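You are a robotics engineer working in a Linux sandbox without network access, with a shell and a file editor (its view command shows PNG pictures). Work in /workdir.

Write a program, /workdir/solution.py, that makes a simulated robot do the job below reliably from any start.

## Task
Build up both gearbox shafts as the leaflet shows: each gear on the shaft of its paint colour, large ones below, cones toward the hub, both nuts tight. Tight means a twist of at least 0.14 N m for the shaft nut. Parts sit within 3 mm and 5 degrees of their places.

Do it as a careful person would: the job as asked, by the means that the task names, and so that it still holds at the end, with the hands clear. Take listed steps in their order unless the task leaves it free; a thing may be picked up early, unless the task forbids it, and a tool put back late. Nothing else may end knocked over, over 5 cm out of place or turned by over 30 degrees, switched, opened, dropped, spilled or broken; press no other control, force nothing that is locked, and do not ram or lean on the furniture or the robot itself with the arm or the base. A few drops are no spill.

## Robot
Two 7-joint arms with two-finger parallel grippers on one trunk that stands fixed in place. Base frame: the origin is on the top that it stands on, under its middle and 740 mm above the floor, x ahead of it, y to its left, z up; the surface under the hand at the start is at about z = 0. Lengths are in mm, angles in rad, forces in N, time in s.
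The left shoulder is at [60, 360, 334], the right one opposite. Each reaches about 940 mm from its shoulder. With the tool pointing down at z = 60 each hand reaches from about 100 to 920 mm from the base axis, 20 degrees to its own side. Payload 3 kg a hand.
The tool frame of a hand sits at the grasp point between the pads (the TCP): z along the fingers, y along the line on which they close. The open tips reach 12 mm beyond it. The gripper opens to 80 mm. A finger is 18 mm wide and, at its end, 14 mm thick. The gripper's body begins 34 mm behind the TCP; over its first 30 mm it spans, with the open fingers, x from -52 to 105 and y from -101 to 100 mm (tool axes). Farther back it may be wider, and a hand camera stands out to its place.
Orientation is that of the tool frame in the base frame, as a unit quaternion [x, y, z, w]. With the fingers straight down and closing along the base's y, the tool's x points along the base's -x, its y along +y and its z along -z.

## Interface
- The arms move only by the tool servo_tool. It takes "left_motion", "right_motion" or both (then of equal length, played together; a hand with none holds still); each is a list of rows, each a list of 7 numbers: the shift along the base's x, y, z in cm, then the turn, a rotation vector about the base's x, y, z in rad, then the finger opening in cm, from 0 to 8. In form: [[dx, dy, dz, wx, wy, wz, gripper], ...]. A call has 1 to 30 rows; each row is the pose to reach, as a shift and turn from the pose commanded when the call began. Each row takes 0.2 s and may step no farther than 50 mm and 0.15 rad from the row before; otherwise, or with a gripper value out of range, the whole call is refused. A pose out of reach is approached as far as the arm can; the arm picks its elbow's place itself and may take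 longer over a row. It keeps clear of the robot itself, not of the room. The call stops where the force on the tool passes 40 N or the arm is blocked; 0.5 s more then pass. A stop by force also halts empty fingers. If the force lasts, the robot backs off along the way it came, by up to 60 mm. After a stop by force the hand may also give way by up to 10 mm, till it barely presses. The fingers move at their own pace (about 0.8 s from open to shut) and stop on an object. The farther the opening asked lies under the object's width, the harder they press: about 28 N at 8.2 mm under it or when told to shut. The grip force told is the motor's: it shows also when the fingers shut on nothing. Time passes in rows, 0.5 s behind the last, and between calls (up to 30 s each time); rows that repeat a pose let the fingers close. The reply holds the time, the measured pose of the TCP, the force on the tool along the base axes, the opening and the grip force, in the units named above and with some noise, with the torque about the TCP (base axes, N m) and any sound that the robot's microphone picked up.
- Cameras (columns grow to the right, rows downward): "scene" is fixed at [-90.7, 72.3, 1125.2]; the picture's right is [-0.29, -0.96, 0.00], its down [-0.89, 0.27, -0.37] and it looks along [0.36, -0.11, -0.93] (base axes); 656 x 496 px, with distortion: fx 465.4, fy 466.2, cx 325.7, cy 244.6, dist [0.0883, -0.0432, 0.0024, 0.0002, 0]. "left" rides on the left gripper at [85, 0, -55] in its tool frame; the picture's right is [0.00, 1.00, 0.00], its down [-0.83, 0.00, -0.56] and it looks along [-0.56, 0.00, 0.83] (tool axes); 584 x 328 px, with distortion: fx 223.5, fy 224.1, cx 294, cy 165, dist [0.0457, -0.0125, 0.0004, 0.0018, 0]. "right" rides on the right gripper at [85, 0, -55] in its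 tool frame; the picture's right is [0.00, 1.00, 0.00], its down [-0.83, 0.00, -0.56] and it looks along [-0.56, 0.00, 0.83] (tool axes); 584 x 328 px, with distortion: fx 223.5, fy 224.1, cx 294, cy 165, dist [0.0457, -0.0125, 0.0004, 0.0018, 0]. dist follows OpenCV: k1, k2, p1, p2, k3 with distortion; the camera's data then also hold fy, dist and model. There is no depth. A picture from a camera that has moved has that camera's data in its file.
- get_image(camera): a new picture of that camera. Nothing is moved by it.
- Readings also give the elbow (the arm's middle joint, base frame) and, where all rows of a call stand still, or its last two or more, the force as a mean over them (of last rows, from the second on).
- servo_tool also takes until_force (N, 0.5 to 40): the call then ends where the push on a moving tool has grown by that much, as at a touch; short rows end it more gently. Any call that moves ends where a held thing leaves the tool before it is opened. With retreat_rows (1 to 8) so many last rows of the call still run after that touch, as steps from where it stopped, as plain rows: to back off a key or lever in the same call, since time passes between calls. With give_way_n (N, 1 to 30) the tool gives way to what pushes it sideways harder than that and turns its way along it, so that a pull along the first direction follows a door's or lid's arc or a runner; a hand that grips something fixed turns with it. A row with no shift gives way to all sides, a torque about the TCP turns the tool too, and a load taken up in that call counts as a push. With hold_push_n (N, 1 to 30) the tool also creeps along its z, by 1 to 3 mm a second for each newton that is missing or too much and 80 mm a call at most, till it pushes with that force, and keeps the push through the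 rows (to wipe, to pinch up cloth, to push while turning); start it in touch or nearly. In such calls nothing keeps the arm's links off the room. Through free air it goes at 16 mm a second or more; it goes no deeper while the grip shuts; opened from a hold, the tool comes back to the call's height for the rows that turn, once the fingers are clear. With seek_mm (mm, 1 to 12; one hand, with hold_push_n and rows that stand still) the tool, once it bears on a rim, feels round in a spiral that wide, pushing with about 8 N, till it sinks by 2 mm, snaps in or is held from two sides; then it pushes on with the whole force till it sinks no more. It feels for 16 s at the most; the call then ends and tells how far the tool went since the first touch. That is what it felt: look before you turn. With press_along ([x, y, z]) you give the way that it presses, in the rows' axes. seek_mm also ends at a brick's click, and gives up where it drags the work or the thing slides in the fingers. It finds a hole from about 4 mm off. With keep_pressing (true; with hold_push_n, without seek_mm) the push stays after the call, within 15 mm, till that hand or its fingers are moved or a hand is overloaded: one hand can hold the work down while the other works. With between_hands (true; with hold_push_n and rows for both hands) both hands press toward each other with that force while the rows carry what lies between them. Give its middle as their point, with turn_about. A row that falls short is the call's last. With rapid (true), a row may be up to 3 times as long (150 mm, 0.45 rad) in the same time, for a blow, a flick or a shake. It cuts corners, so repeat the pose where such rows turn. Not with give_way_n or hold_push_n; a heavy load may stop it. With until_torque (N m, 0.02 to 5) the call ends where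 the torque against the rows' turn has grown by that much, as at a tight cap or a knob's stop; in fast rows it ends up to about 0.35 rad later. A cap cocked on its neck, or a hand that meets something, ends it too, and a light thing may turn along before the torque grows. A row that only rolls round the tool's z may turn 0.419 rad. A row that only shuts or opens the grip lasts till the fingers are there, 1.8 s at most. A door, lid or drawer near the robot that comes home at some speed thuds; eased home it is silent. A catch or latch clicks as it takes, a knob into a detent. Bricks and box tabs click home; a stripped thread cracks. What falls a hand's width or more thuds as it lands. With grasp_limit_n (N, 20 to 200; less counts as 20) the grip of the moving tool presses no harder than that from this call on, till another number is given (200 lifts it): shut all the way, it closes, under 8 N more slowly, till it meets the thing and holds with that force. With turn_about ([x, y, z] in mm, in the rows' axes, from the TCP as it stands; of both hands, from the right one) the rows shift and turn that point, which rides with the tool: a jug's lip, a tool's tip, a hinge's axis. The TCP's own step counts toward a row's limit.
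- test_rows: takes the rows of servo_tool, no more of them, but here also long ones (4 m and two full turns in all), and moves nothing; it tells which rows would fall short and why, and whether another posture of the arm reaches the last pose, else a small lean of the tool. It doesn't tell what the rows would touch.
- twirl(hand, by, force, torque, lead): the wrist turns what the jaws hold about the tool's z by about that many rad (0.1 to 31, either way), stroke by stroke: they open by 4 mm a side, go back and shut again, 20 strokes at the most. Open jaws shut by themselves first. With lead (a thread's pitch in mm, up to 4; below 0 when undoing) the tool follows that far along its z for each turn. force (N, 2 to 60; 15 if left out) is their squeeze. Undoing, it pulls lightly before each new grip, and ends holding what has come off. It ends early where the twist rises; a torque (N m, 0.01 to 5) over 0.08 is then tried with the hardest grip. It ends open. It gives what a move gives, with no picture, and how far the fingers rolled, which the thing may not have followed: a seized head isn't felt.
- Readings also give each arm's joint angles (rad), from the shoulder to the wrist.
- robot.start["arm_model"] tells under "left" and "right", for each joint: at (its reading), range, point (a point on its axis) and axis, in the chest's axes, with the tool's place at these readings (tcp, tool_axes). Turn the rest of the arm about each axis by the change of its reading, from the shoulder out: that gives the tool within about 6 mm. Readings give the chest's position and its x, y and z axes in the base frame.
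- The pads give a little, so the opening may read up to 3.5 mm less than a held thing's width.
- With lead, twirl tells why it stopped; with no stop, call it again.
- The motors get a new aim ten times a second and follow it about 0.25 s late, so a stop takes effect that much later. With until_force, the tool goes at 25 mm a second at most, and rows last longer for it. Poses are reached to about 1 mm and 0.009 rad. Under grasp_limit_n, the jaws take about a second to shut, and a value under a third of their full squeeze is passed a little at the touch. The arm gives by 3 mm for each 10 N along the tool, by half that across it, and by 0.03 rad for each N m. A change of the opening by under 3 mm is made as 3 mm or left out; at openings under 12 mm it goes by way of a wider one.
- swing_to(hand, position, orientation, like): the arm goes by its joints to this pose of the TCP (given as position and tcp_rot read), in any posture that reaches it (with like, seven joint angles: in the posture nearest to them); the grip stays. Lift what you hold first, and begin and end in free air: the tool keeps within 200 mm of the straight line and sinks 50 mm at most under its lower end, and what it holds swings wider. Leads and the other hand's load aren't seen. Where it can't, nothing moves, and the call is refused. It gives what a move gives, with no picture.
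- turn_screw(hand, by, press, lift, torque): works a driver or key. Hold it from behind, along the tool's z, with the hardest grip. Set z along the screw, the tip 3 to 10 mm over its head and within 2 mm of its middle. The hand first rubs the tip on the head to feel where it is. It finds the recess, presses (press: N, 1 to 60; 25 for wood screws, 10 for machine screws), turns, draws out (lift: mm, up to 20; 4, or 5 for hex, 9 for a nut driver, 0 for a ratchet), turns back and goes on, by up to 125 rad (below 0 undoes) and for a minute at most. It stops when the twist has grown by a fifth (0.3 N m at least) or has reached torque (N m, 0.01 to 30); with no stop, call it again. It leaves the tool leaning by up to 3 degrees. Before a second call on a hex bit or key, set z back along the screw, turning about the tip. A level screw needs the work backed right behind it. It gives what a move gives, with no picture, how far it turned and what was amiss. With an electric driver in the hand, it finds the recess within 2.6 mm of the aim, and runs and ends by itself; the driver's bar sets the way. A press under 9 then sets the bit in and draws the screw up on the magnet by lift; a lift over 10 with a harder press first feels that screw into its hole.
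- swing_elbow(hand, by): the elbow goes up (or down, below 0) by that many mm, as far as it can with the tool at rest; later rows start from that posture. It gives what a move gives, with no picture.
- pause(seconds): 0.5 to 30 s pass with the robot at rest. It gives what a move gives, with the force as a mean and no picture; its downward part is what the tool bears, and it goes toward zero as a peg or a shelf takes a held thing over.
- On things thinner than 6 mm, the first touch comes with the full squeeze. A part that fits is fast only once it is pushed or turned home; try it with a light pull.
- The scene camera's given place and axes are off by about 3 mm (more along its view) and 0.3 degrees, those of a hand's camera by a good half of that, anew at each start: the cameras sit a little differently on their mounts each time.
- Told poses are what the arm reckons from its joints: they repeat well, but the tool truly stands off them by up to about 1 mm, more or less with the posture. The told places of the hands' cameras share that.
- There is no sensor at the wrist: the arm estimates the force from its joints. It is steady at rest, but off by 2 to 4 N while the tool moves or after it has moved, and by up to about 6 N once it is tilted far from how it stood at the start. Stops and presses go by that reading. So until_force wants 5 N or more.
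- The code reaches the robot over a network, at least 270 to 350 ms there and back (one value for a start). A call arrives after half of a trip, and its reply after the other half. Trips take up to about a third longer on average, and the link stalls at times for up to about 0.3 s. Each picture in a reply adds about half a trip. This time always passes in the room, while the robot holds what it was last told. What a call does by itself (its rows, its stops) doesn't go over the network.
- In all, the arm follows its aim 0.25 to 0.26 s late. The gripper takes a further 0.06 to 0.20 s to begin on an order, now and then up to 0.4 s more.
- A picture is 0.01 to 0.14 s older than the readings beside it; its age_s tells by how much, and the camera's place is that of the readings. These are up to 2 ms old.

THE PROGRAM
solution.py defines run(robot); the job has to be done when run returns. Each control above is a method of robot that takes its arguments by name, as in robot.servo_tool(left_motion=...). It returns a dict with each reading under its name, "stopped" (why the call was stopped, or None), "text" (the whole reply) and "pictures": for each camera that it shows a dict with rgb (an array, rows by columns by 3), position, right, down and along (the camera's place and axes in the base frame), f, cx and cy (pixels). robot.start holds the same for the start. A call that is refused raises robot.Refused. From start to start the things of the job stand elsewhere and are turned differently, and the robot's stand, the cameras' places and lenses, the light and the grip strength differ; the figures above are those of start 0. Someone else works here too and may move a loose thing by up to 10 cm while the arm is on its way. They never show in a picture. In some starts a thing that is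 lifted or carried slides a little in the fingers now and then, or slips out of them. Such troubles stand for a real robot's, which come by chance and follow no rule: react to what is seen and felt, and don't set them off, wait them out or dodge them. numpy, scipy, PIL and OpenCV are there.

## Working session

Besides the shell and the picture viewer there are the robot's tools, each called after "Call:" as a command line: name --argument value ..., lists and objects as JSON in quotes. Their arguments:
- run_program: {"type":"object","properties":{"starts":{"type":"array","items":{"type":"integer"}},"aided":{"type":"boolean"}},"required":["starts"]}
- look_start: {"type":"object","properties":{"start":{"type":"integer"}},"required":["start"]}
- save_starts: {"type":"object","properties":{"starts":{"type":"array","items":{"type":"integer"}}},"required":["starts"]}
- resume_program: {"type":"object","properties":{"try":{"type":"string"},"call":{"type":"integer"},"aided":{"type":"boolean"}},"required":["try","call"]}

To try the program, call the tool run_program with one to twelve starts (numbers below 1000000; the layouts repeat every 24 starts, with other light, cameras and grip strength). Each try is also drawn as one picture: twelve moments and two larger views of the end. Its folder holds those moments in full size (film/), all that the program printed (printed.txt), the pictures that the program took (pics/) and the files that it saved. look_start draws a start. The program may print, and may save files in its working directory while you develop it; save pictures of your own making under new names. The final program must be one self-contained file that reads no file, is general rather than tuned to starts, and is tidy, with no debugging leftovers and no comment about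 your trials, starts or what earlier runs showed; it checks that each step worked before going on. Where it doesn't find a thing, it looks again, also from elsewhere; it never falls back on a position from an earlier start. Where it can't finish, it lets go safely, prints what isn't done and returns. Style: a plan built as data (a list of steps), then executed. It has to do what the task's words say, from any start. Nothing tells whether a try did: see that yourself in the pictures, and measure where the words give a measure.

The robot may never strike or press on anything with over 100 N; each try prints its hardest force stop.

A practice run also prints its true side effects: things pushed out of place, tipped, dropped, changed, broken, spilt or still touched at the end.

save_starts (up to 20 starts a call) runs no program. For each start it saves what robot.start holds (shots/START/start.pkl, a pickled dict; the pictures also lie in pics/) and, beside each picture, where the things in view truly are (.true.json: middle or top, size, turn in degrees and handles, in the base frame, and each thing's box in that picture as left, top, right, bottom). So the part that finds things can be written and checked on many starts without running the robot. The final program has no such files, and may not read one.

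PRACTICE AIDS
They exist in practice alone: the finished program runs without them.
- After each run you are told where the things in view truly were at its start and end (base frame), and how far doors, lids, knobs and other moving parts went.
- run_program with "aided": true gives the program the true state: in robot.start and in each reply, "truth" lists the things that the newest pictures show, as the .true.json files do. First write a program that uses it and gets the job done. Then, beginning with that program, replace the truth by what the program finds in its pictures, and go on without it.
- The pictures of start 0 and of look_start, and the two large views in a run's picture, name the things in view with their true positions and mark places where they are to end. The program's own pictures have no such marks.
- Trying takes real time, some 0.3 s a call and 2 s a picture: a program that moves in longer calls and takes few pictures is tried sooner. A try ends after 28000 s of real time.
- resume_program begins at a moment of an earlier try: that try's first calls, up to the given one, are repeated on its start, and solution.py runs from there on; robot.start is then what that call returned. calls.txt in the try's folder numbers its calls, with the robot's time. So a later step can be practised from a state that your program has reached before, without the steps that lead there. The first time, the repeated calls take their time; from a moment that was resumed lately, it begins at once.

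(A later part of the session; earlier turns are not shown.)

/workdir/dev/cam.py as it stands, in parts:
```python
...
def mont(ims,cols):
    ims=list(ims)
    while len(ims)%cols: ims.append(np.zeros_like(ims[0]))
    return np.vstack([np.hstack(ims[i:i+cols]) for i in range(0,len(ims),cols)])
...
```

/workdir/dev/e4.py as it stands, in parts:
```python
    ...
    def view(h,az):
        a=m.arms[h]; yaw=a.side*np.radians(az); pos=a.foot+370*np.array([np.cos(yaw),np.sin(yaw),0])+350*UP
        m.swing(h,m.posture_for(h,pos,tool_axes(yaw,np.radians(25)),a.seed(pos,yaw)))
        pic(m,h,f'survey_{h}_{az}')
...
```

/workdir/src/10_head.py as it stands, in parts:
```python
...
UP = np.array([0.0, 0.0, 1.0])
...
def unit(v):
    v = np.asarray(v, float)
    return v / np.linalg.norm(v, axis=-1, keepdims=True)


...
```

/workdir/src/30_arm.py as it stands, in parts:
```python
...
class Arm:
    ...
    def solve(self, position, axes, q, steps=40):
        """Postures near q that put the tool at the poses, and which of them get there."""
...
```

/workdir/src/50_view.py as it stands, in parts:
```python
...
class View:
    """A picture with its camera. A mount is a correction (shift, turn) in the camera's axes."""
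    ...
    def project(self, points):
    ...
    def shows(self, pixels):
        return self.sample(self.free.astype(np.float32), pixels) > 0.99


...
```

View /workdir/dev/a.png

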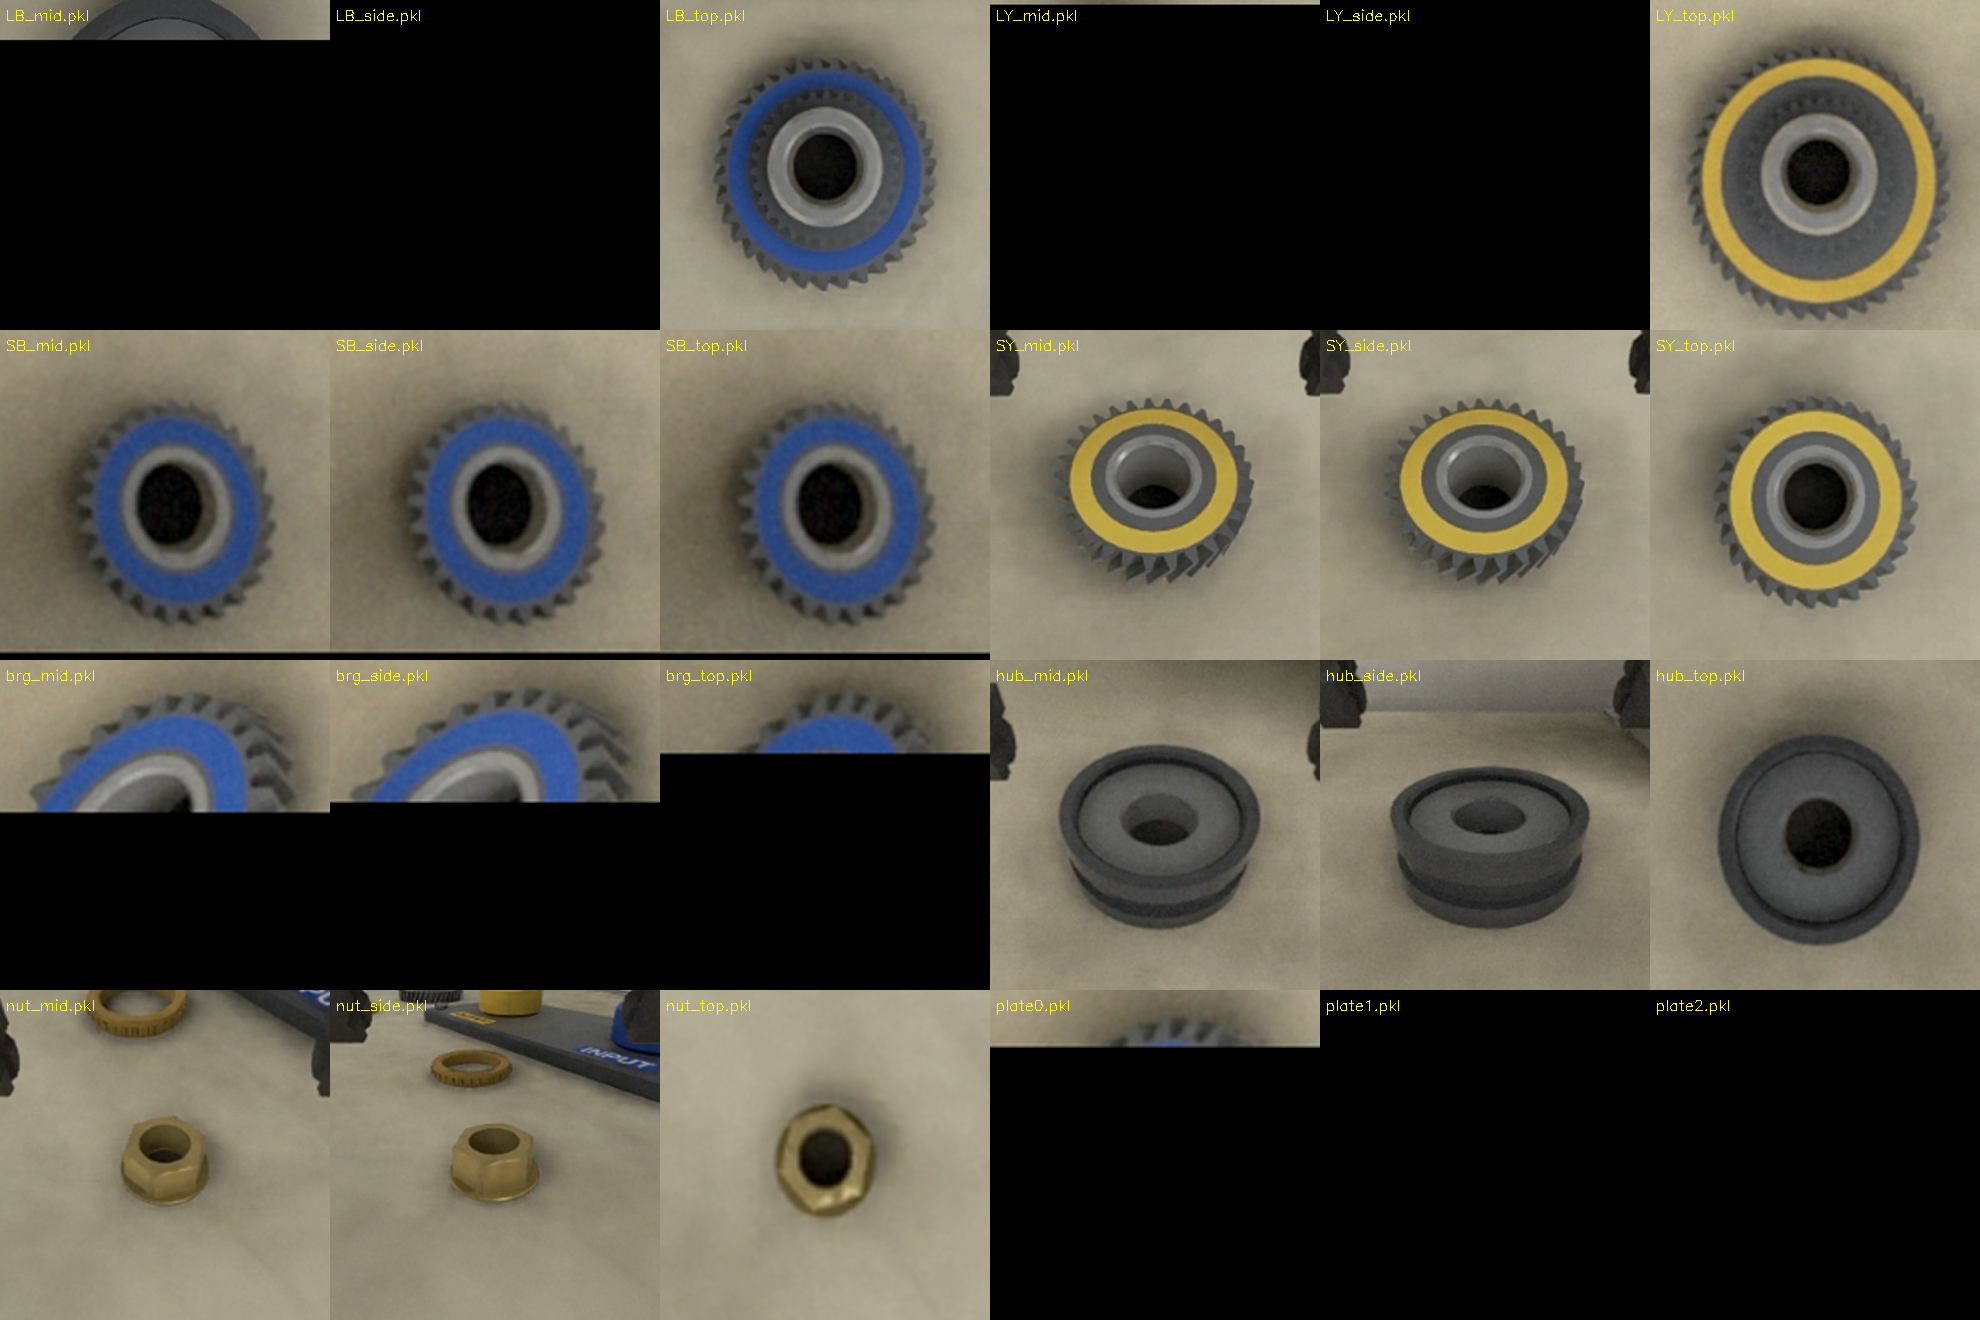

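```bash
cd /workdir; cat > src/20_kinds.py <<'E'

# ---------------------------------------------------------------- the things of the job

LEAFLET_WIDTH, LEAFLET_HEIGHT, LEAFLET_LEAN = 420.0, 265.0, np.radians(63)
PLATE_HALF, PLATE_TOP = np.array([136.0, 56.0]), 14.0
SHAFT_TOP, SHAFT_SPACING = 138.0, 140.0

# Red, green and blue of a face and of a wall, as shares of the bench top's colour.
MATERIALS = {
    "steel": ((0.80, 0.85, 1.00), (0.45, 0.48, 0.58)),
    "iron": ((0.45, 0.50, 0.62), (0.25, 0.27, 0.33)),
    "teeth": ((0.45, 0.50, 0.62), (0.25, 0.27, 0.33)),
    "black": ((0.30, 0.33, 0.42), (0.25, 0.27, 0.33)),
    "brass": ((0.75, 0.55, 0.25), (0.50, 0.35, 0.15)),
    "gold": ((0.75, 0.65, 0.35), (0.50, 0.45, 0.25)),
    "yellow": ((1.20, 1.05, 0.45), (0.90, 0.75, 0.25)),
    "blue": ((0.30, 0.50, 1.10), (0.20, 0.30, 0.70)),
    "red": ((0.50, 0.15, 0.20), (0.50, 0.15, 0.20)),
    "hole": ((0.10, 0.10, 0.10), (0.10, 0.10, 0.10)),
    "shade": ((0.70, 0.70, 0.70), (0.70, 0.70, 0.70))}


@dataclass(eq=False)
class Kind:
    """A round thing, the way up it has on the shaft. Heights count from its foot."""
    name: str
    drums: list                 # inner radius, outer radius, foot, top, material
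    count: int = 1
    grip_width: float = 0.0
    tip_height: float = 0.0     # how low the finger tips go to grip it

    def __post_init__(self):
        self.solids = np.array([drum[:4] for drum in self.drums], float)
        self.bore, self.radius = self.solids[:, 0].min(), self.solids[:, 1].max()
        self.height = self.solids[:, 3].max()


def large_gear(colour, radius):
    return Kind(f"large {colour} gear", [
        (11.2, 17.1, 0, 27.5, "steel"), (17.1, 23.5, 0, 19, "iron"), (23.5, radius - 11, 0, 14, "iron"),
        (radius - 11, radius - 5, 0, 14, colour), (radius - 5, radius - 1, 0, 14, "teeth")],
        grip_width=46, tip_height=14.7)


def small_gear(colour, radius):
    return Kind(f"small {colour} gear", [
        (11.2, 14.5, 0, 27.5, "steel"), (14.5, 17.1, 0, 8.5, "steel"), (14.5, 23.5, 8.5, 13.5, "iron"),
        (14.5, radius - 11, 13.5, 27.5, "iron"), (radius - 11, radius - 5, 13.5, 27.5, colour),
        (radius - 5, radius - 1, 13.5, 27.5, "teeth")], grip_width=2 * radius, tip_height=14)


BEARING = Kind("bearing", [(11.2, 15.5, 0, 14, "steel"), (15.5, 21, 0.5, 13.5, "red"), (21, 25, 0, 14, "steel")],
               count=2, grip_width=49, tip_height=4)
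RING = Kind("synchro ring", [(17.8, 23.5, 0, 8, "brass")], count=4, grip_width=47, tip_height=1.2)
HUB = Kind("synchro hub", [(11.2, 24, 4, 18, "iron"), (24, 30, 0, 22, "black")], count=2, grip_width=60, tip_height=8)
NUT = Kind("shaft nut", [(8.1, 15.2, 0, 2, "gold"), (8.1, 12.6, 2, 13, "gold")], count=2, grip_width=24, tip_height=3.2)
LARGE = {"yellow": large_gear("yellow", 42), "blue": large_gear("blue", 36)}
SMALL = {"yellow": small_gear("yellow", 30), "blue": small_gear("blue", 27)}
KINDS = [BEARING, RING, HUB, NUT, *LARGE.values(), *SMALL.values()]
SHAFTS = {colour: Kind(f"{colour} shaft", [
    (0, 28.3, 14, 32.4, colour), (0, 15.2, 32.4, 40, "steel"), (0, 11, 40, 119, "steel"), (0, 8, 119, 138, "steel")])
    for colour in ("yellow", "blue")}
E
cat > dev/L.py <<'E'
import sys,os; sys.path.insert(0,'/workdir/dev')
from cam import *
import json,time
for f in sorted(glob.glob('/workdir/src/*.py')): exec(compile(open(f).read(),f,'exec'))
np.set_printoptions(precision=2,suppress=True,linewidth=170)
TN={'ball bearing':BEARING,'brass synchro ring':RING,'synchro hub':HUB,'shaft nut':NUT,**{f'large {c} marked gear':LARGE[c] for c in LARGE},**{f'small {c} marked gear':SMALL[c] for c in SMALL}}
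def LV(path,hand=None):
    p=pickle.load(open(path,'rb')); tool=None
    if hand and 'reading' in p:
        r=p['reading']; tool=(np.array(r[hand+'_position']),Rotation.from_quat(r[hand+'_tcp_rot']).as_matrix(),r[hand+'_grip_width'])
    return View(p,tool=tool)
def survey_views(run): return [LV(f,f.split('_')[-2]) for f in sorted(glob.glob(f'{run}/survey_*_*.pkl'))]
def truth_of(vs):
    T={}
    for v in vs:
        for t in v.picture['truth']:
            T[t['name'],tuple(np.round(t['centre'][:2],-1))]=t
    return list(T.values())
E
cat > src/60_find.py <<'E'

# ---------------------------------------------------------------- finding things

CELL = 2.0
BENCH_MIDDLE = np.array([330.0, 0.0])
BENCH_X, BENCH_Y = np.arange(-20, 740, CELL), np.arange(-760, 760, CELL)


def cast(solids, origins, rays):
    """How far rays go until they meet each drum (inf if they miss), and whether they meet a face."""
    inner, outer, low, high = solids.T
    origins, rays = origins[..., None, :], rays[..., None, :]
    flat = (rays[..., :2] ** 2).sum(-1) + 1e-12
    nearest = -(origins[..., :2] * rays[..., :2]).sum(-1) / flat
    aside = (origins[..., :2] ** 2).sum(-1) - nearest ** 2 * flat
    hole, body = (np.sqrt(np.maximum(radius ** 2 - aside, 0) / flat) for radius in (inner, outer))
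    a, b = ((height - origins[..., 2]) / (rays[..., 2] + 1e-12) for height in (low, high))
    entry = np.maximum(np.maximum(np.minimum(a, b), nearest - body), 0)
    entry = np.where(np.abs(entry - nearest) < hole, nearest + hole, entry)
    meets = entry < np.minimum(np.maximum(a, b), nearest + body)
    return np.where(meets, entry, np.inf), entry == np.minimum(a, b)


def traits(shares):
    """Lightness, redness and yellowness of colours given as shares of the bench top's."""
    red, green, blue = np.moveaxis(shares, -1, 0)
    light = (red + green + blue) / 3
    return np.stack([np.minimum(light, 1.3) - 1, 3 * (red - green) / (light + 0.4),
                     2 * ((red + green) / 2 - blue) / (light + 0.4)], -1).astype(np.float32)


def bench_colour(colours, seen, points):
    """The colour that the bare bench top has at each cell."""
    coarse, seen, points = colours[::4, ::4], seen[::4, ::4], points[::4, ::4]
    far = np.linalg.norm(points[..., :2] - BENCH_MIDDLE, axis=-1)
    sample = coarse[seen & (far <= np.quantile(far[seen], 0.4))]
    low, high = np.quantile(sample.sum(1), [0.4, 0.75])
    bench = usual = np.median(sample[(sample.sum(1) >= low) & (sample.sum(1) <= high)], 0)
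    for slack in (0.35, 0.25, 0.15):
        light, red, yellow = np.moveaxis(traits(coarse / bench), -1, 0)
        bare = (seen & (np.abs(light) < slack) & (np.hypot(red, yellow) < 0.15)).astype(np.float32)[..., None]
        bench = ((cv2.GaussianBlur(coarse * bare, (0, 0), 4) + 1e-3 * usual)
                 / (cv2.GaussianBlur(bare, (0, 0), 4)[..., None] + 1e-3))
    return cv2.resize(bench, colours.shape[1::-1])
E
cat > dev/f1.py <<'E'
from L import *
pts=np.stack([*np.meshgrid(BENCH_X,BENCH_Y,indexing='ij'),np.zeros((len(BENCH_X),len(BENCH_Y)))],-1)
acc={}; ims=[]
for run in sorted(glob.glob('runs/025_*')):
    vs=survey_views(run); T=truth_of(vs)
    for n,v in enumerate(vs):
        u=v.project(pts); col=v.sample(v.rgb,u); seen=v.shows(u)&(unit(v.centre-pts)[...,2]>0.55)
        sh=col/bench_colour(col,seen,pts)
        if n==1: ims.append((np.clip(sh*seen[...,None]*170,0,255)).astype(np.uint8)[::-1,::-1,::-1])
        for t in T:
            if t['name'] not in TN: continue
            k=TN[t['name']]; c=np.array([*t['centre'][:2],0]); i,j=int((c[0]-BENCH_X[0])/CELL),int((c[1]-BENCH_Y[0])/CELL); r=36
            s=np.s_[i-r:i+r,j-r:j+r]
            if not seen[s].all() or i<r: continue
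            dr=k.drums+[(0,k.bore,-1,0,'hole'),(k.bore,k.radius+4,-1,0,'shade'),(k.radius+4,k.radius+10,-1,0,'shade2')]; sol=np.array([d[:4] for d in dr],float)
            best=None
            for dx in (-3,-1.5,0,1.5,3):
              for dy in (-3,-1.5,0,1.5,3):
                d,face=cast(sol,v.centre-c-[dx,dy,0],pts[s]-v.centre); f=d.argmin(-1); hit=np.isfinite(d.min(-1)); fa=np.take_along_axis(face,f[...,None],-1)[...,0]
                lab=np.where(hit,2*f+1-fa,-1); A=np.stack([cv2.GaussianBlur((lab==l).astype(np.float32),(0,0),0.7) for l in range(2*len(dr))],-1)[hit]
                y=sh[s][hit]-1; x=np.linalg.solve(A.T@A+0.1*np.eye(A.shape[1]),A.T@y); e=((A@x-y)**2).mean()
                if best is None or e<best[0]: best=(e,A,y)
            e,A,y=best; a=acc.setdefault(k.name,[0,0,dr]); a[0]=a[0]+A.T@A; a[1]=a[1]+A.T@y
for k,(AA,Ay,dr) in acc.items():
    x=np.linalg.solve(AA+1*np.eye(len(AA)),Ay)+1; print(k)
    for i,d in enumerate(dr): print('   ',d,x[2*i],int(AA[2*i].sum()),x[2*i+1] if AA[2*i+1].sum()>200 else '',int(AA[2*i+1].sum()))
cv2.imwrite('dev/a.png',mont([cv2.resize(i,None,fx=.8,fy=.8) for i in ims],3))
E
time python dev/f1.py
```

```text
bearing
    (11.2, 15.5, 0, 14, 'steel') [0.75 0.73 0.86] 4418 [0.32 0.33 0.37] 2216
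    (15.5, 21, 0.5, 13.5, 'red') [0.46 0.25 0.26] 7453  0
    (21, 25, 0, 14, 'steel') [0.77 0.77 0.89] 6886 [0.58 0.59 0.63] 4011
    (0, np.float64(11.2), -1, 0, 'hole') [0.11 0.11 0.1 ] 2715  0
    (np.float64(11.2), np.float64(29.0), -1, 0, 'shade') [0.62 0.62 0.63] 4830  0
    (np.float64(29.0), np.float64(35.0), -1, 0, 'shade2') [0.74 0.74 0.74] 10026 [0.77 0.77 0.76] 208
large yellow gear
    (11.2, 17.1, 0, 27.5, 'steel') [0.77 0.81 0.92] 2534 [0.35 0.36 0.4 ] 1941
    (17.1, 23.5, 0, 19, 'iron') [0.29 0.31 0.37] 3019 [0.18 0.21 0.29] 464
    (23.5, 31, 0, 14, 'iron') [0.39 0.38 0.37] 5159  0
    (31, 37, 0, 14, 'yellow') [1.14 0.99 0.56] 5773  0
    (37, 41, 0, 14, 'teeth') [0.48 0.44 0.34] 4341 [0.23 0.23 0.25] 1825
    (0, np.float64(11.2), -1, 0, 'hole') [ 0.   -0.   -0.01] 606  0
    (np.float64(11.2), np.float64(45.0), -1, 0, 'shade') [0.59 0.59 0.61] 2629  0
    (np.float64(45.0), np.float64(51.0), -1, 0, 'shade2') [0.71 0.71 0.72] 5523  81
synchro ring
    (17.8, 23.5, 0, 8, 'brass') [0.65 0.54 0.33] 17997 [0.44 0.36 0.2 ] 6852
    (0, np.float64(17.8), -1, 0, 'hole') [0.64 0.63 0.6 ] 20720  0
    (np.float64(17.8), np.float64(27.5), -1, 0, 'shade') [0.68 0.67 0.65] 10843  0
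    (np.float64(27.5), np.float64(33.5), -1, 0, 'shade2') [0.86 0.85 0.85] 22141 [0.98 0.99 1.  ] 324
small blue gear
    (11.2, 14.5, 0, 27.5, 'steel') [0.78 0.84 1.06] 1752 [0.26 0.27 0.29] 1917
    (14.5, 17.1, 0, 8.5, 'steel') [1. 1. 1.] 0  13
    (14.5, 23.5, 8.5, 13.5, 'iron') [1. 1. 1.] 0  89
    (14.5, 16, 13.5, 27.5, 'iron') [0.5  0.6  0.96] 922  0
    (16, 22, 13.5, 27.5, 'blue') [0.28 0.44 1.02] 4705  0
    (22, 26, 13.5, 27.5, 'teeth') [0.41 0.46 0.64] 3618 [0.26 0.27 0.28] 2181
    (0, np.float64(11.2), -1, 0, 'hole') [ 0.01  0.01 -0.  ] 671  0
    (np.float64(11.2), np.float64(30.0), -1, 0, 'shade') [0.62 0.62 0.62] 4123  0
    (np.float64(30.0), np.float64(36.0), -1, 0, 'shade2') [0.73 0.73 0.72] 4443  114
shaft nut
    (8.1, 15.2, 0, 2, 'gold') [0.58 0.52 0.34] 1724 [0.35 0.32 0.22] 468
    (8.1, 12.6, 2, 13, 'gold') [0.78 0.72 0.53] 3526 [0.46 0.39 0.19] 2734
    (0, np.float64(8.1), -1, 0, 'hole') [0.1  0.07 0.  ] 1222  0
    (np.float64(8.1), np.float64(19.2), -1, 0, 'shade') [0.73 0.72 0.69] 4075  0
    (np.float64(19.2), np.float64(25.2), -1, 0, 'shade2') [0.84 0.84 0.84] 7739  130
synchro hub
    (11.2, 24, 4, 18, 'iron') [0.4  0.44 0.53] 13650 [0.12 0.13 0.16] 1305
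    (24, 30, 0, 22, 'black') [0.26 0.28 0.33] 10169 [0.22 0.23 0.24] 4754
    (0, np.float64(11.2), -1, 0, 'hole') [0.03 0.03 0.03] 2313  0
    (np.float64(11.2), np.float64(34.0), -1, 0, 'shade') [0.64 0.64 0.65] 4513  0
    (np.float64(34.0), np.float64(40.0), -1, 0, 'shade2') [0.7  0.71 0.71] 8624  117
small yellow gear
    (11.2, 14.5, 0, 27.5, 'steel') [0.8  0.86 1.03] 1743 [0.25 0.27 0.29] 2033
    (14.5, 17.1, 0, 8.5, 'steel') [1. 1. 1.] 0  27
    (14.5, 23.5, 8.5, 13.5, 'iron') [1. 1. 1.] 0  2
    (14.5, 19, 13.5, 27.5, 'iron') [0.59 0.56 0.47] 3100  0
    (19, 25, 13.5, 27.5, 'yellow') [1.3  1.14 0.62] 5428  0
    (25, 29, 13.5, 27.5, 'teeth') [0.51 0.48 0.39] 4063 [0.26 0.27 0.3 ] 2795
    (0, np.float64(11.2), -1, 0, 'hole') [ 0.01  0.01 -0.  ] 546  0
    (np.float64(11.2), np.float64(33.0), -1, 0, 'shade') [0.6  0.61 0.61] 4955  0
    (np.float64(33.0), np.float64(39.0), -1, 0, 'shade2') [0.74 0.74 0.75] 4754  145
large blue gear
    (11.2, 17.1, 0, 27.5, 'steel') [0.83 0.88 1.03] 3589 [0.24 0.25 0.29] 2712
    (17.1, 23.5, 0, 19, 'iron') [0.28 0.31 0.4 ] 4267 [0.24 0.28 0.42] 630
    (23.5, 25, 0, 14, 'iron') [0.31 0.38 0.65] 886  0
    (25, 31, 0, 14, 'blue') [0.22 0.34 0.78] 6406  0
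    (31, 35, 0, 14, 'teeth') [0.34 0.38 0.54] 5178 [0.23 0.23 0.23] 2200
    (0, np.float64(11.2), -1, 0, 'hole') [0.02 0.02 0.01] 846  0
    (np.float64(11.2), np.float64(39.0), -1, 0, 'shade') [0.62 0.62 0.63] 3281  0
    (np.float64(39.0), np.float64(45.0), -1, 0, 'shade2') [0.71 0.71 0.72] 6891  91
real	0m14.023s
user	0m14.151s
sys	0m0.247s
```

View /workdir/dev/a.png

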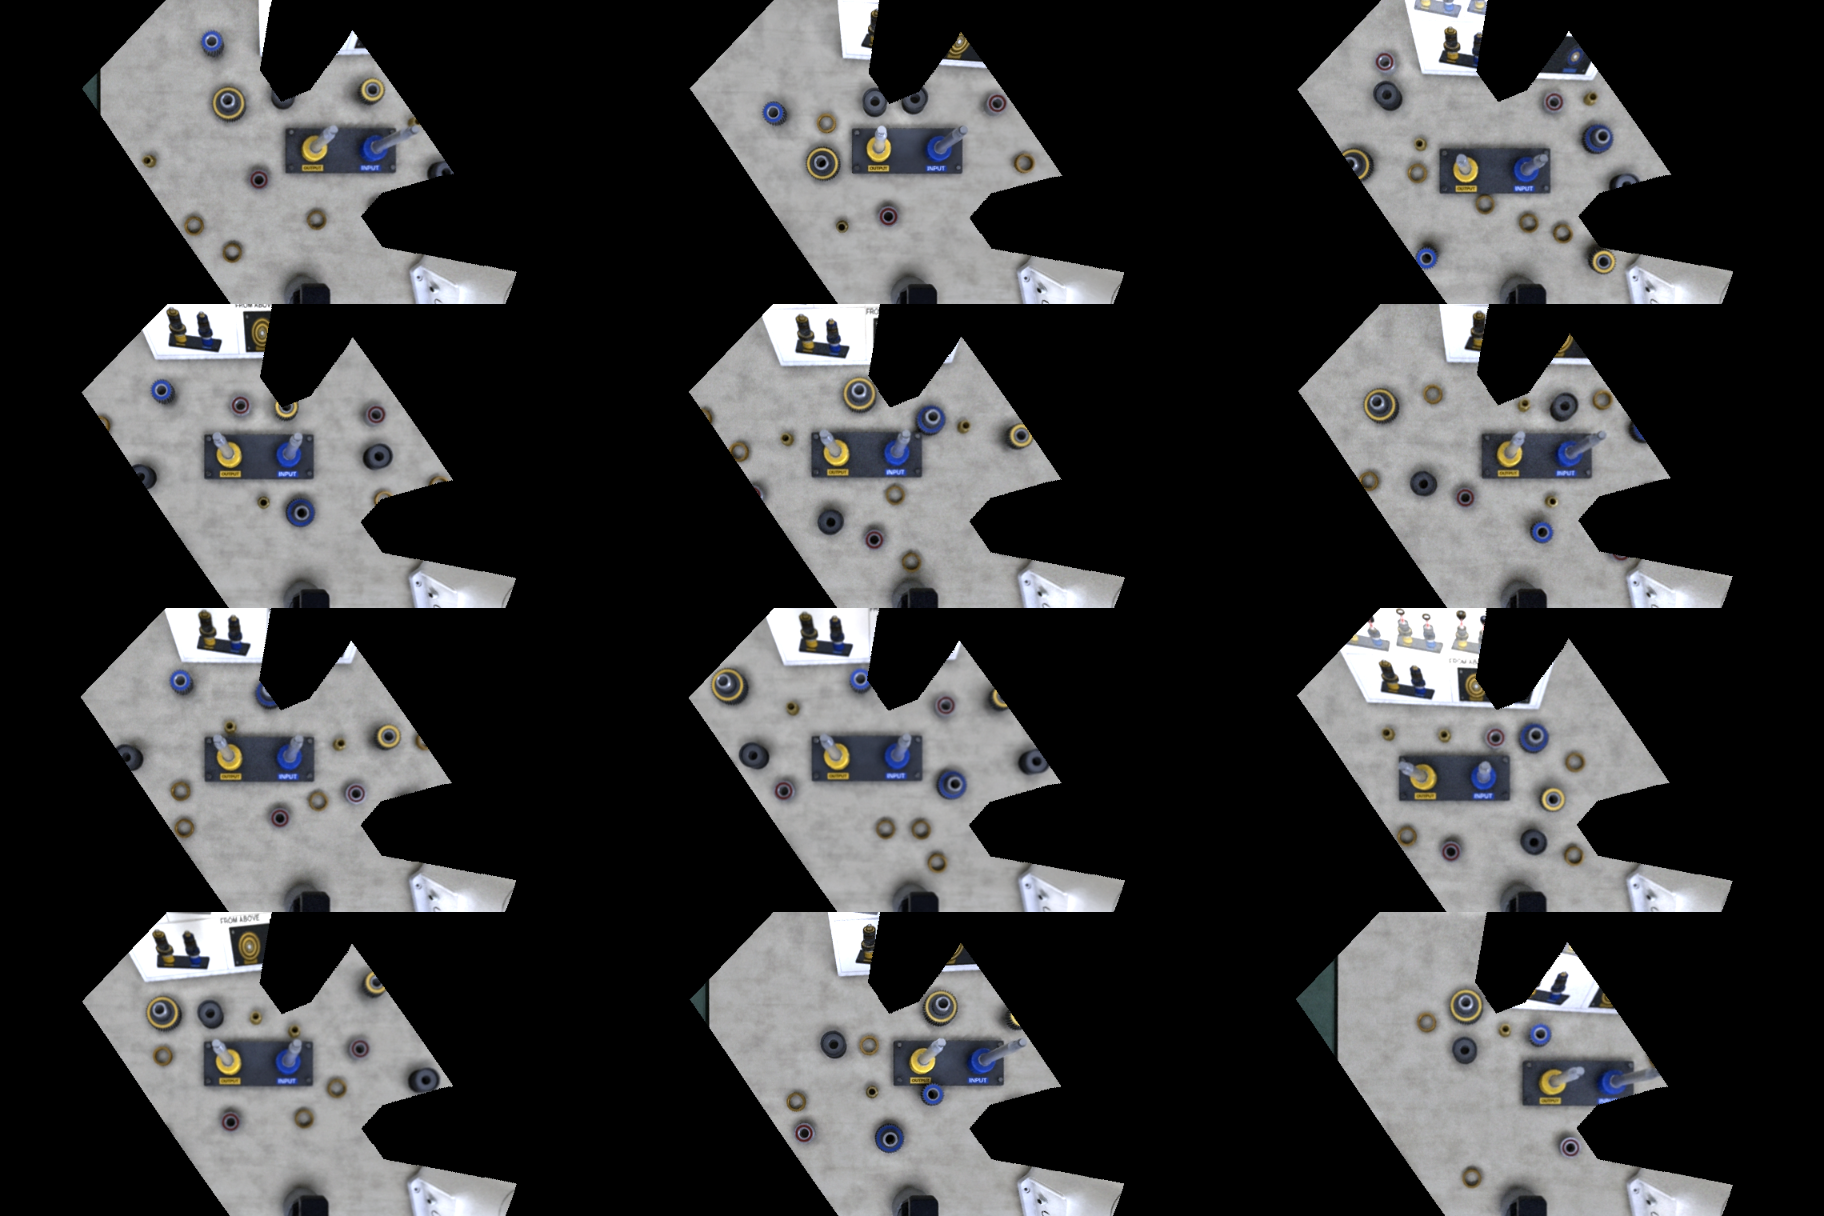

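```bash
cd /workdir; python - <<'E'
s=open('src/20_kinds.py').read()
a=s.index('MATERIALS = {'); b=s.index('@dataclass(eq=False)')
s=s[:a]+'''MATERIALS = {
    "steel": ((0.77, 0.82, 0.96), (0.42, 0.44, 0.50)),
    "iron": ((0.38, 0.41, 0.48), (0.22, 0.23, 0.26)),
    "black": ((0.26, 0.28, 0.33), (0.22, 0.23, 0.24)),
    "brass": ((0.68, 0.54, 0.26), (0.45, 0.35, 0.17)),
    "gold": ((0.72, 0.66, 0.40), (0.46, 0.39, 0.19)),
    "yellow": ((1.28, 1.08, 0.42), (0.95, 0.78, 0.25)),
    "blue": ((0.22, 0.38, 0.98), (0.14, 0.24, 0.62)),
    "red": ((0.48, 0.18, 0.20), (0.48, 0.18, 0.20))}


'''+s[b:]
s=s.replace('"teeth"','"iron"')
s=s.replace('''    (0, 28.3, 14, 32.4, colour),''','''    (0, 46, 0, 14, "black"), (0, 28.3, 14, 32.4, colour),''')
open('src/20_kinds.py','w').write(s)
s=open('src/60_find.py').read()
s+='''

def template(kind, axes, eye):
    """How a thing that lies so on the bench at the origin looks from eye, laid flat, and where."""
    middle = kind.height / 2 * axes[:, 2]
    lift = kind.height / 2 * abs(axes[2, 2]) + kind.radius * np.hypot(*axes[2, :2])
    place = lift * UP - middle
    slant = np.linalg.norm(eye[:2]) / max(eye[2] - 2 * lift, 40)
    half = int(min(kind.radius + 10 + 2 * lift * slant, 100) / CELL)
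    points = grid(*[np.arange(-half, half + 1) * CELL] * 2)
    depth, face = cast(kind.solids, (eye - place) @ axes, (points - eye) @ axes)
    drum, met = depth.argmin(-1), np.isfinite(depth.min(-1))
    paints = np.array([MATERIALS[name] for *_, name in kind.drums])
    out = np.linalg.norm(points, axis=-1)
    shade = 1 - 0.4 * np.exp(np.minimum(kind.radius - out, 0) / (3 + 1.2 * lift))
    shade[out < kind.bore * abs(axes[2, 2])] = 1 / (1 + 2.5 * (kind.height / max(kind.bore, 1)) ** 2)
    wall = ~np.take_along_axis(face, drum[..., None], -1)[..., 0]
    colours = np.where(met[..., None], paints[drum, wall.astype(int)], shade[..., None])
    blur = np.linalg.norm(eye) / 400 / CELL
    looks = traits(cv2.GaussianBlur(colours, (0, 0), 0.3 + 1.6 * blur))
    looks[..., 1:] = cv2.GaussianBlur(looks[..., 1:], (0, 0), 2.5 * blur)
    area = cv2.dilate(met.astype(np.float32), np.ones((3, 3)), iterations=3) if kind.bore else met.astype(np.float32)
    area[out < kind.bore] = 1
    return looks * area[..., None], area


def grid(xs, ys, z=0.0):
    return np.stack([*np.meshgrid(xs, ys, indexing="ij"), np.full((len(xs), len(ys)), z)], -1)


class Flat:
    """A picture laid flat on the bench, without what the convex blocks hide."""

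    def __init__(self, view, blocks=()):
        self.eye, points = view.centre, grid(BENCH_X, BENCH_Y)
        pixels = view.project(points)
        seen = (view.shows(pixels) & (unit(self.eye - points)[..., 2] > 0.5)).astype(np.uint8)
        for corners in blocks:
            stretch = self.eye[2] / np.maximum(self.eye[2] - corners[:, 2:], 20)
            cells = ((self.eye + (corners - self.eye) * stretch)[:, :2] - points[0, 0, :2]) / CELL
            cv2.fillConvexPoly(seen, cv2.convexHull(cells[:, ::-1].astype(np.int32)), 0)
        self.seen = seen.astype(np.float32)
        colours = view.sample(view.rgb, pixels)
        self.traits = traits(colours / bench_colour(colours, seen > 0, points)) * self.seen[..., None]

    def match(self, kind, axes, where):
        """How well the thing fits (0 to 1) in each cell of where, and how much that counts."""
        fit, weight = np.zeros((2, *self.seen.shape), np.float32)
        energy = (self.traits ** 2).sum(-1)
        busy = (cv2.blur(energy, (9, 9)) > 0.06) & where
        layers = np.pad(np.dstack([self.traits, energy, self.seen]), ((50, 50), (50, 50), (0, 0)))
        size = int(self.eye[2] / 7 / CELL)
        weight[...] = cv2.erode(self.seen, np.ones((9, 9)))
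        for i, j in np.unique(np.argwhere(busy) // size, axis=0) * size:
            tile = np.s_[i:i + size, j:j + size]
            middle = np.array([BENCH_X[tile[0]].mean(), BENCH_Y[tile[1]].mean(), 0])
            looks, area = template(kind, axes, self.eye - middle)
            own, half, (rows, columns) = (looks ** 2).sum(-1), len(area) // 2, fit[tile].shape
            window = layers[i + 50 - half:i + 50 + half + rows, j + 50 - half:j + 50 + half + columns]
            shared = cv2.matchTemplate(window[..., :3].copy(), looks, cv2.TM_CCORR)
            there = cv2.matchTemplate(window[..., 3].copy(), area, cv2.TM_CCORR)
            shown = cv2.matchTemplate(window[..., 4].copy(), own, cv2.TM_CCORR)
            fit[tile] = 2 * shared / (there + shown + 1)
            weight[tile] = np.clip(2.5 * shown / own.sum() - 1.5, 0, 1)
        return cv2.dilate(fit, np.ones((2, 2))), weight
'''
open('src/60_find.py','w').write(s)
E
cat > dev/f2.py <<'E'
from L import *
I=np.eye(3)
def fuse(flats,kind,where):
    a=b=0
    for f in flats:
        fit,w=f.match(kind,I,where); a=a+fit*w; b=b+w
    return a/(b+0.02),b
def peaks(score,n):
    score=score.copy(); out=[]
    for _ in range(n):
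        i,j=np.unravel_index(score.argmax(),score.shape); out.append((score[i,j],np.array([BENCH_X[i],BENCH_Y[j]]))); cv2.circle(score,(int(j),int(i)),15,0,-1)
    return out
where=np.ones((len(BENCH_X),len(BENCH_Y)),bool)
for run in sorted(glob.glob('runs/025_*'))[:int(sys.argv[1])]:
    t0=time.time(); vs=survey_views(run); T=truth_of(vs); flats=[Flat(v) for v in vs]; print(run,round(time.time()-t0,1))
    for c,k in SHAFTS.items(): print('  ',c,[(round(float(s),2),p) for s,p in peaks(fuse(flats,k,where)[0],3)])
    for k in KINDS:
        sc,b=fuse(flats,k,where); tr=[np.array(t['centre'][:2]) for t in T if TN.get(t['name']) is k]; s=''
        for v,p in peaks(sc,k.count+2):
            d=min([np.linalg.norm(p-t) for t in tr]+[999]); o=min(T,key=lambda t:np.linalg.norm(p-t['centre'][:2]))
            s+=f' {v:.2f}'+(f'(ok {d:.0f})' if d<10 else f'[{o["name"][:12] if np.linalg.norm(p-o["centre"][:2])<30 else p}]')
        print(f'   {k.name:18s}',s)
    print(round(time.time()-t0,1))
E
python dev/f2.py 3
```

```text
runs/025_start50 0.2
   yellow [(0.87, array([362., -18.])), (0.66, array([416., 742.])), (0.62, array([332., -16.]))]
   blue [(0.92, array([ 360., -160.])), (0.79, array([ 196., -350.])), (0.74, array([ 330., -162.]))]
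   bearing             0.85(ok 2) 0.80(ok 1) 0.78[synchro hub] 0.74[synchro hub]
   synchro ring        0.94(ok 3) 0.93(ok 1) 0.93(ok 4) 0.93(ok 1) 0.67[[ 644. -146.]] 0.64[small yellow]
   synchro hub         0.97(ok 1) 0.97(ok 2) 0.90[[ 12. -22.]] 0.90[[12. 26.]]
   shaft nut           0.95(ok 1) 0.93(ok 4) 0.78[brass synchr] 0.78[[406. 748.]]
   large yellow gear   0.94(ok 2) 0.67[synchro hub] 0.66[[10.  2.]]
   large blue gear     0.93(ok 1) 0.77[[382. -92.]] 0.77[[342. -92.]]
   small yellow gear   0.93(ok 3) 0.69[brass synchr] 0.68[brass synchr]
   small blue gear     0.93(ok 3) 0.81[synchro hub] 0.80[synchro hub]
26.6
runs/025_start51 0.2
   yellow [(0.85, array([360.,  82.])), (0.6, array([330.,  84.])), (0.6, array([ 494., -364.]))]
   blue [(0.93, array([358., -60.])), (0.75, array([ 370., -466.])), (0.74, array([330., -72.]))]
   bearing             0.89(ok 1) 0.85(ok 0) 0.78[synchro hub] 0.76[synchro hub]
   synchro ring        0.94(ok 1) 0.94(ok 2) 0.94(ok 2) 0.91(ok 2) 0.66[small yellow] 0.66[ball bearing]
   synchro hub         0.96(ok 1) 0.95(ok 1) 0.91[[12. 26.]] 0.91[[ 10. -22.]]
   shaft nut           0.94(ok 1) 0.93(ok 4) 0.79[brass synchr] 0.79[brass synchr]
   large yellow gear   0.89(ok 2) 0.66[[ 6. 16.]] 0.66[[  6. -18.]]
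   large blue gear     0.97(ok 0) 0.78[[380.  12.]] 0.77[synchro hub]
   small yellow gear   0.94(ok 2) 0.69[brass synchr] 0.66[brass synchr]
   small blue gear     0.93(ok 3) 0.80[[388.  14.]] 0.79[synchro hub]
26.5
runs/025_start52 0.2
   yellow [(0.86, array([310., 132.])), (0.64, array([ 100., -192.])), (0.57, array([280., 134.]))]
   blue [(0.93, array([310., -10.])), (0.73, array([280.,  -8.])), (0.73, array([334.,  22.]))]
   bearing             0.85(ok 4) 0.84(ok 3) 0.74[synchro hub] 0.73[synchro hub]
   synchro ring        0.94(ok 2) 0.93(ok 2) 0.92(ok 1) 0.90(ok 2) 0.68[[ 122. -178.]] 0.66[small yellow]
   synchro hub         0.97(ok 4) 0.96(ok 4) 0.90[[10. 26.]] 0.90[[ 10. -22.]]
   shaft nut           0.94(ok 3) 0.93(ok 2) 0.78[brass synchr] 0.77[brass synchr]
   large yellow gear   0.94(ok 1) 0.67[[ 8. 24.]] 0.66[[ 6. -6.]]
   large blue gear     0.95(ok 2) 0.79[[334.  60.]] 0.76[[710. 696.]]
   small yellow gear   0.91(ok 2) 0.64[large yellow] 0.62[synchro hub]
   small blue gear     0.90(ok 4) 0.82[synchro hub] 0.80[[338.  64.]]
25.3
```

```bash
cd /workdir; python - <<'E'
s=open('src/60_find.py').read()
a=s.index('def template(')
s=s[:a]+'''def grid(xs, ys):
    return np.stack([*np.meshgrid(xs, ys, indexing="ij"), np.zeros((len(xs), len(ys)))], -1)


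def blur(image, width):
    return cv2.GaussianBlur(image, (0, 0), width / CELL)


def contrasts(looks, seen):
    """The traits with most of the broad shading taken out."""
    looks[..., 0] -= 0.85 * blur(looks[..., 0] * seen, 9) / (blur(seen, 9) + 1e-3)
    return looks * seen[..., None] * np.float32([2, 1, 1])


def template(kind, axes, eye):
    """How a thing that lies so on the bench at the origin looks from eye, laid flat, and where."""
    lift = kind.height / 2 * abs(axes[2, 2]) + kind.radius * np.hypot(*axes[2, :2])
    place = lift * UP - kind.height / 2 * axes[:, 2]
    slant = np.linalg.norm(eye[:2]) / max(eye[2] - 2 * lift, 40)
    half = int(min(kind.radius + 14 + 2 * lift * slant, 100) / CELL)
    points = grid(*[np.arange(-half, half + 1) * CELL] * 2)
    depth, face = cast(kind.solids, (eye - place) @ axes, (points - eye) @ axes)
    drum, met = depth.argmin(0), np.isfinite(depth.min(0))
    paints = np.array([MATERIALS[name] for *_, name in kind.drums])
    out = np.linalg.norm(points, axis=-1)
    shade = 1 - 0.4 * np.exp(np.minimum(kind.radius - out, 0) / (3 + 1.2 * lift))
    shade[out < kind.bore * abs(axes[2, 2])] = 1 / (1 + 2.5 * (kind.height / max(kind.bore, 1)) ** 2)
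    wall = ~np.take_along_axis(face, drum[None], 0)[0]
    colours = np.where(met[..., None], paints[drum, wall.astype(int)], shade[..., None])
    pixel = np.linalg.norm(eye) / 224
    looks = traits(blur(colours.astype(np.float32), 0.6 + 0.9 * pixel))
    looks[..., 1:] = blur(looks[..., 1:], 1.4 * pixel)
    area = cv2.dilate(np.float32(met | (out < kind.bore)), np.ones((3, 3)), iterations=3)
    return contrasts(looks, np.ones_like(area)) * area[..., None], area


class Flat:
    """A picture laid flat on the bench, without what the convex blocks hide."""

    def __init__(self, view, blocks=()):
        self.eye, points = view.centre, grid(BENCH_X, BENCH_Y)
        pixels = view.project(points)
        seen = (view.shows(pixels) & (unit(self.eye - points)[..., 2] > 0.5)).astype(np.uint8)
        for corners in blocks:
            stretch = self.eye[2] / np.maximum(self.eye[2] - corners[:, 2:], 20)
            cells = ((self.eye + (corners - self.eye) * stretch)[:, :2] - points[0, 0, :2]) / CELL
            cv2.fillConvexPoly(seen, cv2.convexHull(cells[:, ::-1].astype(np.int32)), 0)
        self.seen = seen.astype(np.float32)
        colours = view.sample(view.rgb, pixels)
        looks = traits(colours / bench_colour(colours, seen > 0, points))
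        self.white = (looks[..., 0] > 0.15) * self.seen
        odd = np.minimum(np.linalg.norm(looks, axis=-1), 0.6) * self.seen
        self.busy = blur(odd, 10) - blur(odd, 40) / (blur(self.seen, 40) + 1e-3) > 0.08
        looks = contrasts(looks, self.seen)
        self.layers = np.pad(np.dstack([looks, (looks ** 2).sum(-1), self.seen]), ((50, 50), (50, 50), (0, 0)))

    def match(self, kind, axes, where):
        """How well the thing fits (0 to 1) in each cell of where, and how much that counts."""
        fit, weight = np.zeros_like(self.seen), cv2.erode(self.seen, np.ones((15, 15)))
        size = int(self.eye[2] / 7 / CELL)
        for i, j in np.unique(np.argwhere(where & (self.seen > 0)) // size, axis=0) * size:
            tile = np.s_[i:i + size, j:j + size]
            middle = np.array([BENCH_X[tile[0]].mean(), BENCH_Y[tile[1]].mean(), 0])
            looks, area = template(kind, axes, self.eye - middle)
            own, half, (rows, columns) = (looks ** 2).sum(-1), len(area) // 2, fit[tile].shape
            window = self.layers[i + 50 - half:i + 50 + half + rows, j + 50 - half:j + 50 + half + columns]
            shared = cv2.matchTemplate(window[..., :3].copy(), looks, cv2.TM_CCORR)
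            there = cv2.matchTemplate(window[..., 3].copy(), area, cv2.TM_CCORR)
            shown = cv2.matchTemplate(window[..., 4].copy(), own, cv2.TM_CCORR)
            fit[tile] = 2 * shared / (there + shown + 1)
            weight[tile] = np.clip(2.5 * shown / own.sum() - 1.5, 0, 1)
        return cv2.dilate(fit, np.ones((3, 3))), weight
'''
a=s.index('def cast('); b=s.index('def traits(')
s=s[:a]+'''def cast(solids, origins, rays):
    """For each drum: how far the rays go until they meet it (inf if never), and if that is on a face."""
    inner, outer, low, high = np.float32(solids.T).reshape(4, -1, *[1] * (rays.ndim - 1))
    (x, y, z), (u, v, w) = np.float32(np.moveaxis(origins, -1, 0)), np.float32(np.moveaxis(rays, -1, 0)) + 1e-6
    flat = u * u + v * v
    nearest = -(x * u + y * v) / flat
    aside = (x * v - y * u) ** 2 / flat
    hole, body = (np.sqrt(np.maximum(radius ** 2 - aside, 0) / flat) for radius in (inner, outer))
    first, last = np.minimum((low - z) / w, (high - z) / w), np.maximum((low - z) / w, (high - z) / w)
    entry = np.maximum(np.maximum(first, nearest - body), 0)
    entry = np.where((entry > nearest - hole) & (entry < nearest + hole), nearest + hole, entry)
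    return np.where(entry < np.minimum(last, nearest + body), entry, np.inf), entry == first


'''+s[b:]
open('src/60_find.py','w').write(s)
s=open('dev/f2.py').read()
s=s.replace("print(run,round(time.time()-t0,1))","where=sum(f.busy*f.seen for f in flats)>0.4*sum(f.seen for f in flats); print(run,round(time.time()-t0,1),where.mean())")
open('dev/f2.py','w').write(s)
E
python dev/f2.py 3
```

```text
runs/025_start50 0.5 0.14299515235457064
   yellow [(0.72, array([358., -20.])), (0.43, array([ 498., -154.])), (0.4, array([ 642., -158.]))]
   blue [(0.82, array([ 360., -162.])), (0.68, array([ 198., -350.])), (0.61, array([ 330., -164.]))]
   bearing             0.72(ok 3) 0.69(ok 3) 0.48[[-4.  0.]] 0.43[[ -4. -34.]]
   synchro ring        0.88(ok 2) 0.87(ok 4) 0.86(ok 1) 0.86(ok 4) 0.46[[ 642. -146.]] 0.44[[144. 278.]]
   synchro hub         0.87(ok 3) 0.87(ok 3) 0.74[[  8. -24.]] 0.71[[ 8. 26.]]
   shaft nut           0.88(ok 2) 0.85(ok 3) 0.61[brass synchr] 0.61[brass synchr]
   large yellow gear   0.85(ok 2) 0.28[[332.  28.]] 0.27[[410.   0.]]
   large blue gear     0.88(ok 1) 0.63[[ 362. -160.]] 0.56[[ 712. -720.]]
   small yellow gear   0.83(ok 2) 0.51[[356. -20.]] 0.40[[ 638. -156.]]
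   small blue gear     0.87(ok 1) 0.64[synchro hub] 0.61[[ 328. -148.]]
17.6
runs/025_start51 0.5 0.13578601108033242
   yellow [(0.73, array([358.,  82.])), (0.5, array([ 492., -366.])), (0.39, array([328.,  84.]))]
   blue [(0.83, array([356., -60.])), (0.67, array([ 368., -466.])), (0.6, array([326., -64.]))]
   bearing             0.77(ok 2) 0.71(ok 2) 0.47[[-4. -2.]] 0.43[[ -4. -36.]]
   synchro ring        0.90(ok 1) 0.87(ok 2) 0.87(ok 4) 0.87(ok 3) 0.46[[ 140. -442.]] 0.42[[356.  82.]]
   synchro hub         0.84(ok 1) 0.84(ok 4) 0.75[[10. 24.]] 0.74[[  8. -24.]]
   shaft nut           0.88(ok 1) 0.83(ok 0) 0.64[brass synchr] 0.62[brass synchr]
   large yellow gear   0.81(ok 2) 0.28[[286.  78.]] 0.27[small yellow]
   large blue gear     0.95(ok 3) 0.68[[362. -62.]] 0.57[[ 690. -638.]]
   small yellow gear   0.90(ok 2) 0.49[[354.  80.]] 0.37[brass synchr]
   small blue gear     0.89(ok 4) 0.61[[356. -60.]] 0.61[large blue m]
16.2
runs/025_start52 0.4 0.1381959833795014
   yellow [(0.71, array([308., 130.])), (0.48, array([  98., -194.])), (0.34, array([278., 134.]))]
   blue [(0.82, array([308., -12.])), (0.6, array([104., 226.])), (0.6, array([ 386., -192.]))]
   bearing             0.70(ok 3) 0.68(ok 3) 0.47[[-4.  0.]] 0.42[[-2. 38.]]
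   synchro ring        0.87(ok 2) 0.86(ok 1) 0.86(ok 1) 0.83(ok 2) 0.40[[312. 132.]] 0.40[[ 134. -138.]]
   synchro hub         0.90(ok 2) 0.87(ok 5) 0.73[[  6. -24.]] 0.71[[ 6. 26.]]
   shaft nut           0.87(ok 1) 0.86(ok 1) 0.61[brass synchr] 0.59[brass synchr]
   large yellow gear   0.88(ok 2) 0.33[[236. 132.]] 0.31[small yellow]
   large blue gear     0.89(ok 1) 0.65[[312. -10.]] 0.60[[332.  56.]]
   small yellow gear   0.83(ok 0) 0.48[[306. 132.]] 0.34[brass synchr]
   small blue gear     0.84(ok 4) 0.65[synchro hub] 0.63[[336.  62.]]
17.2
```

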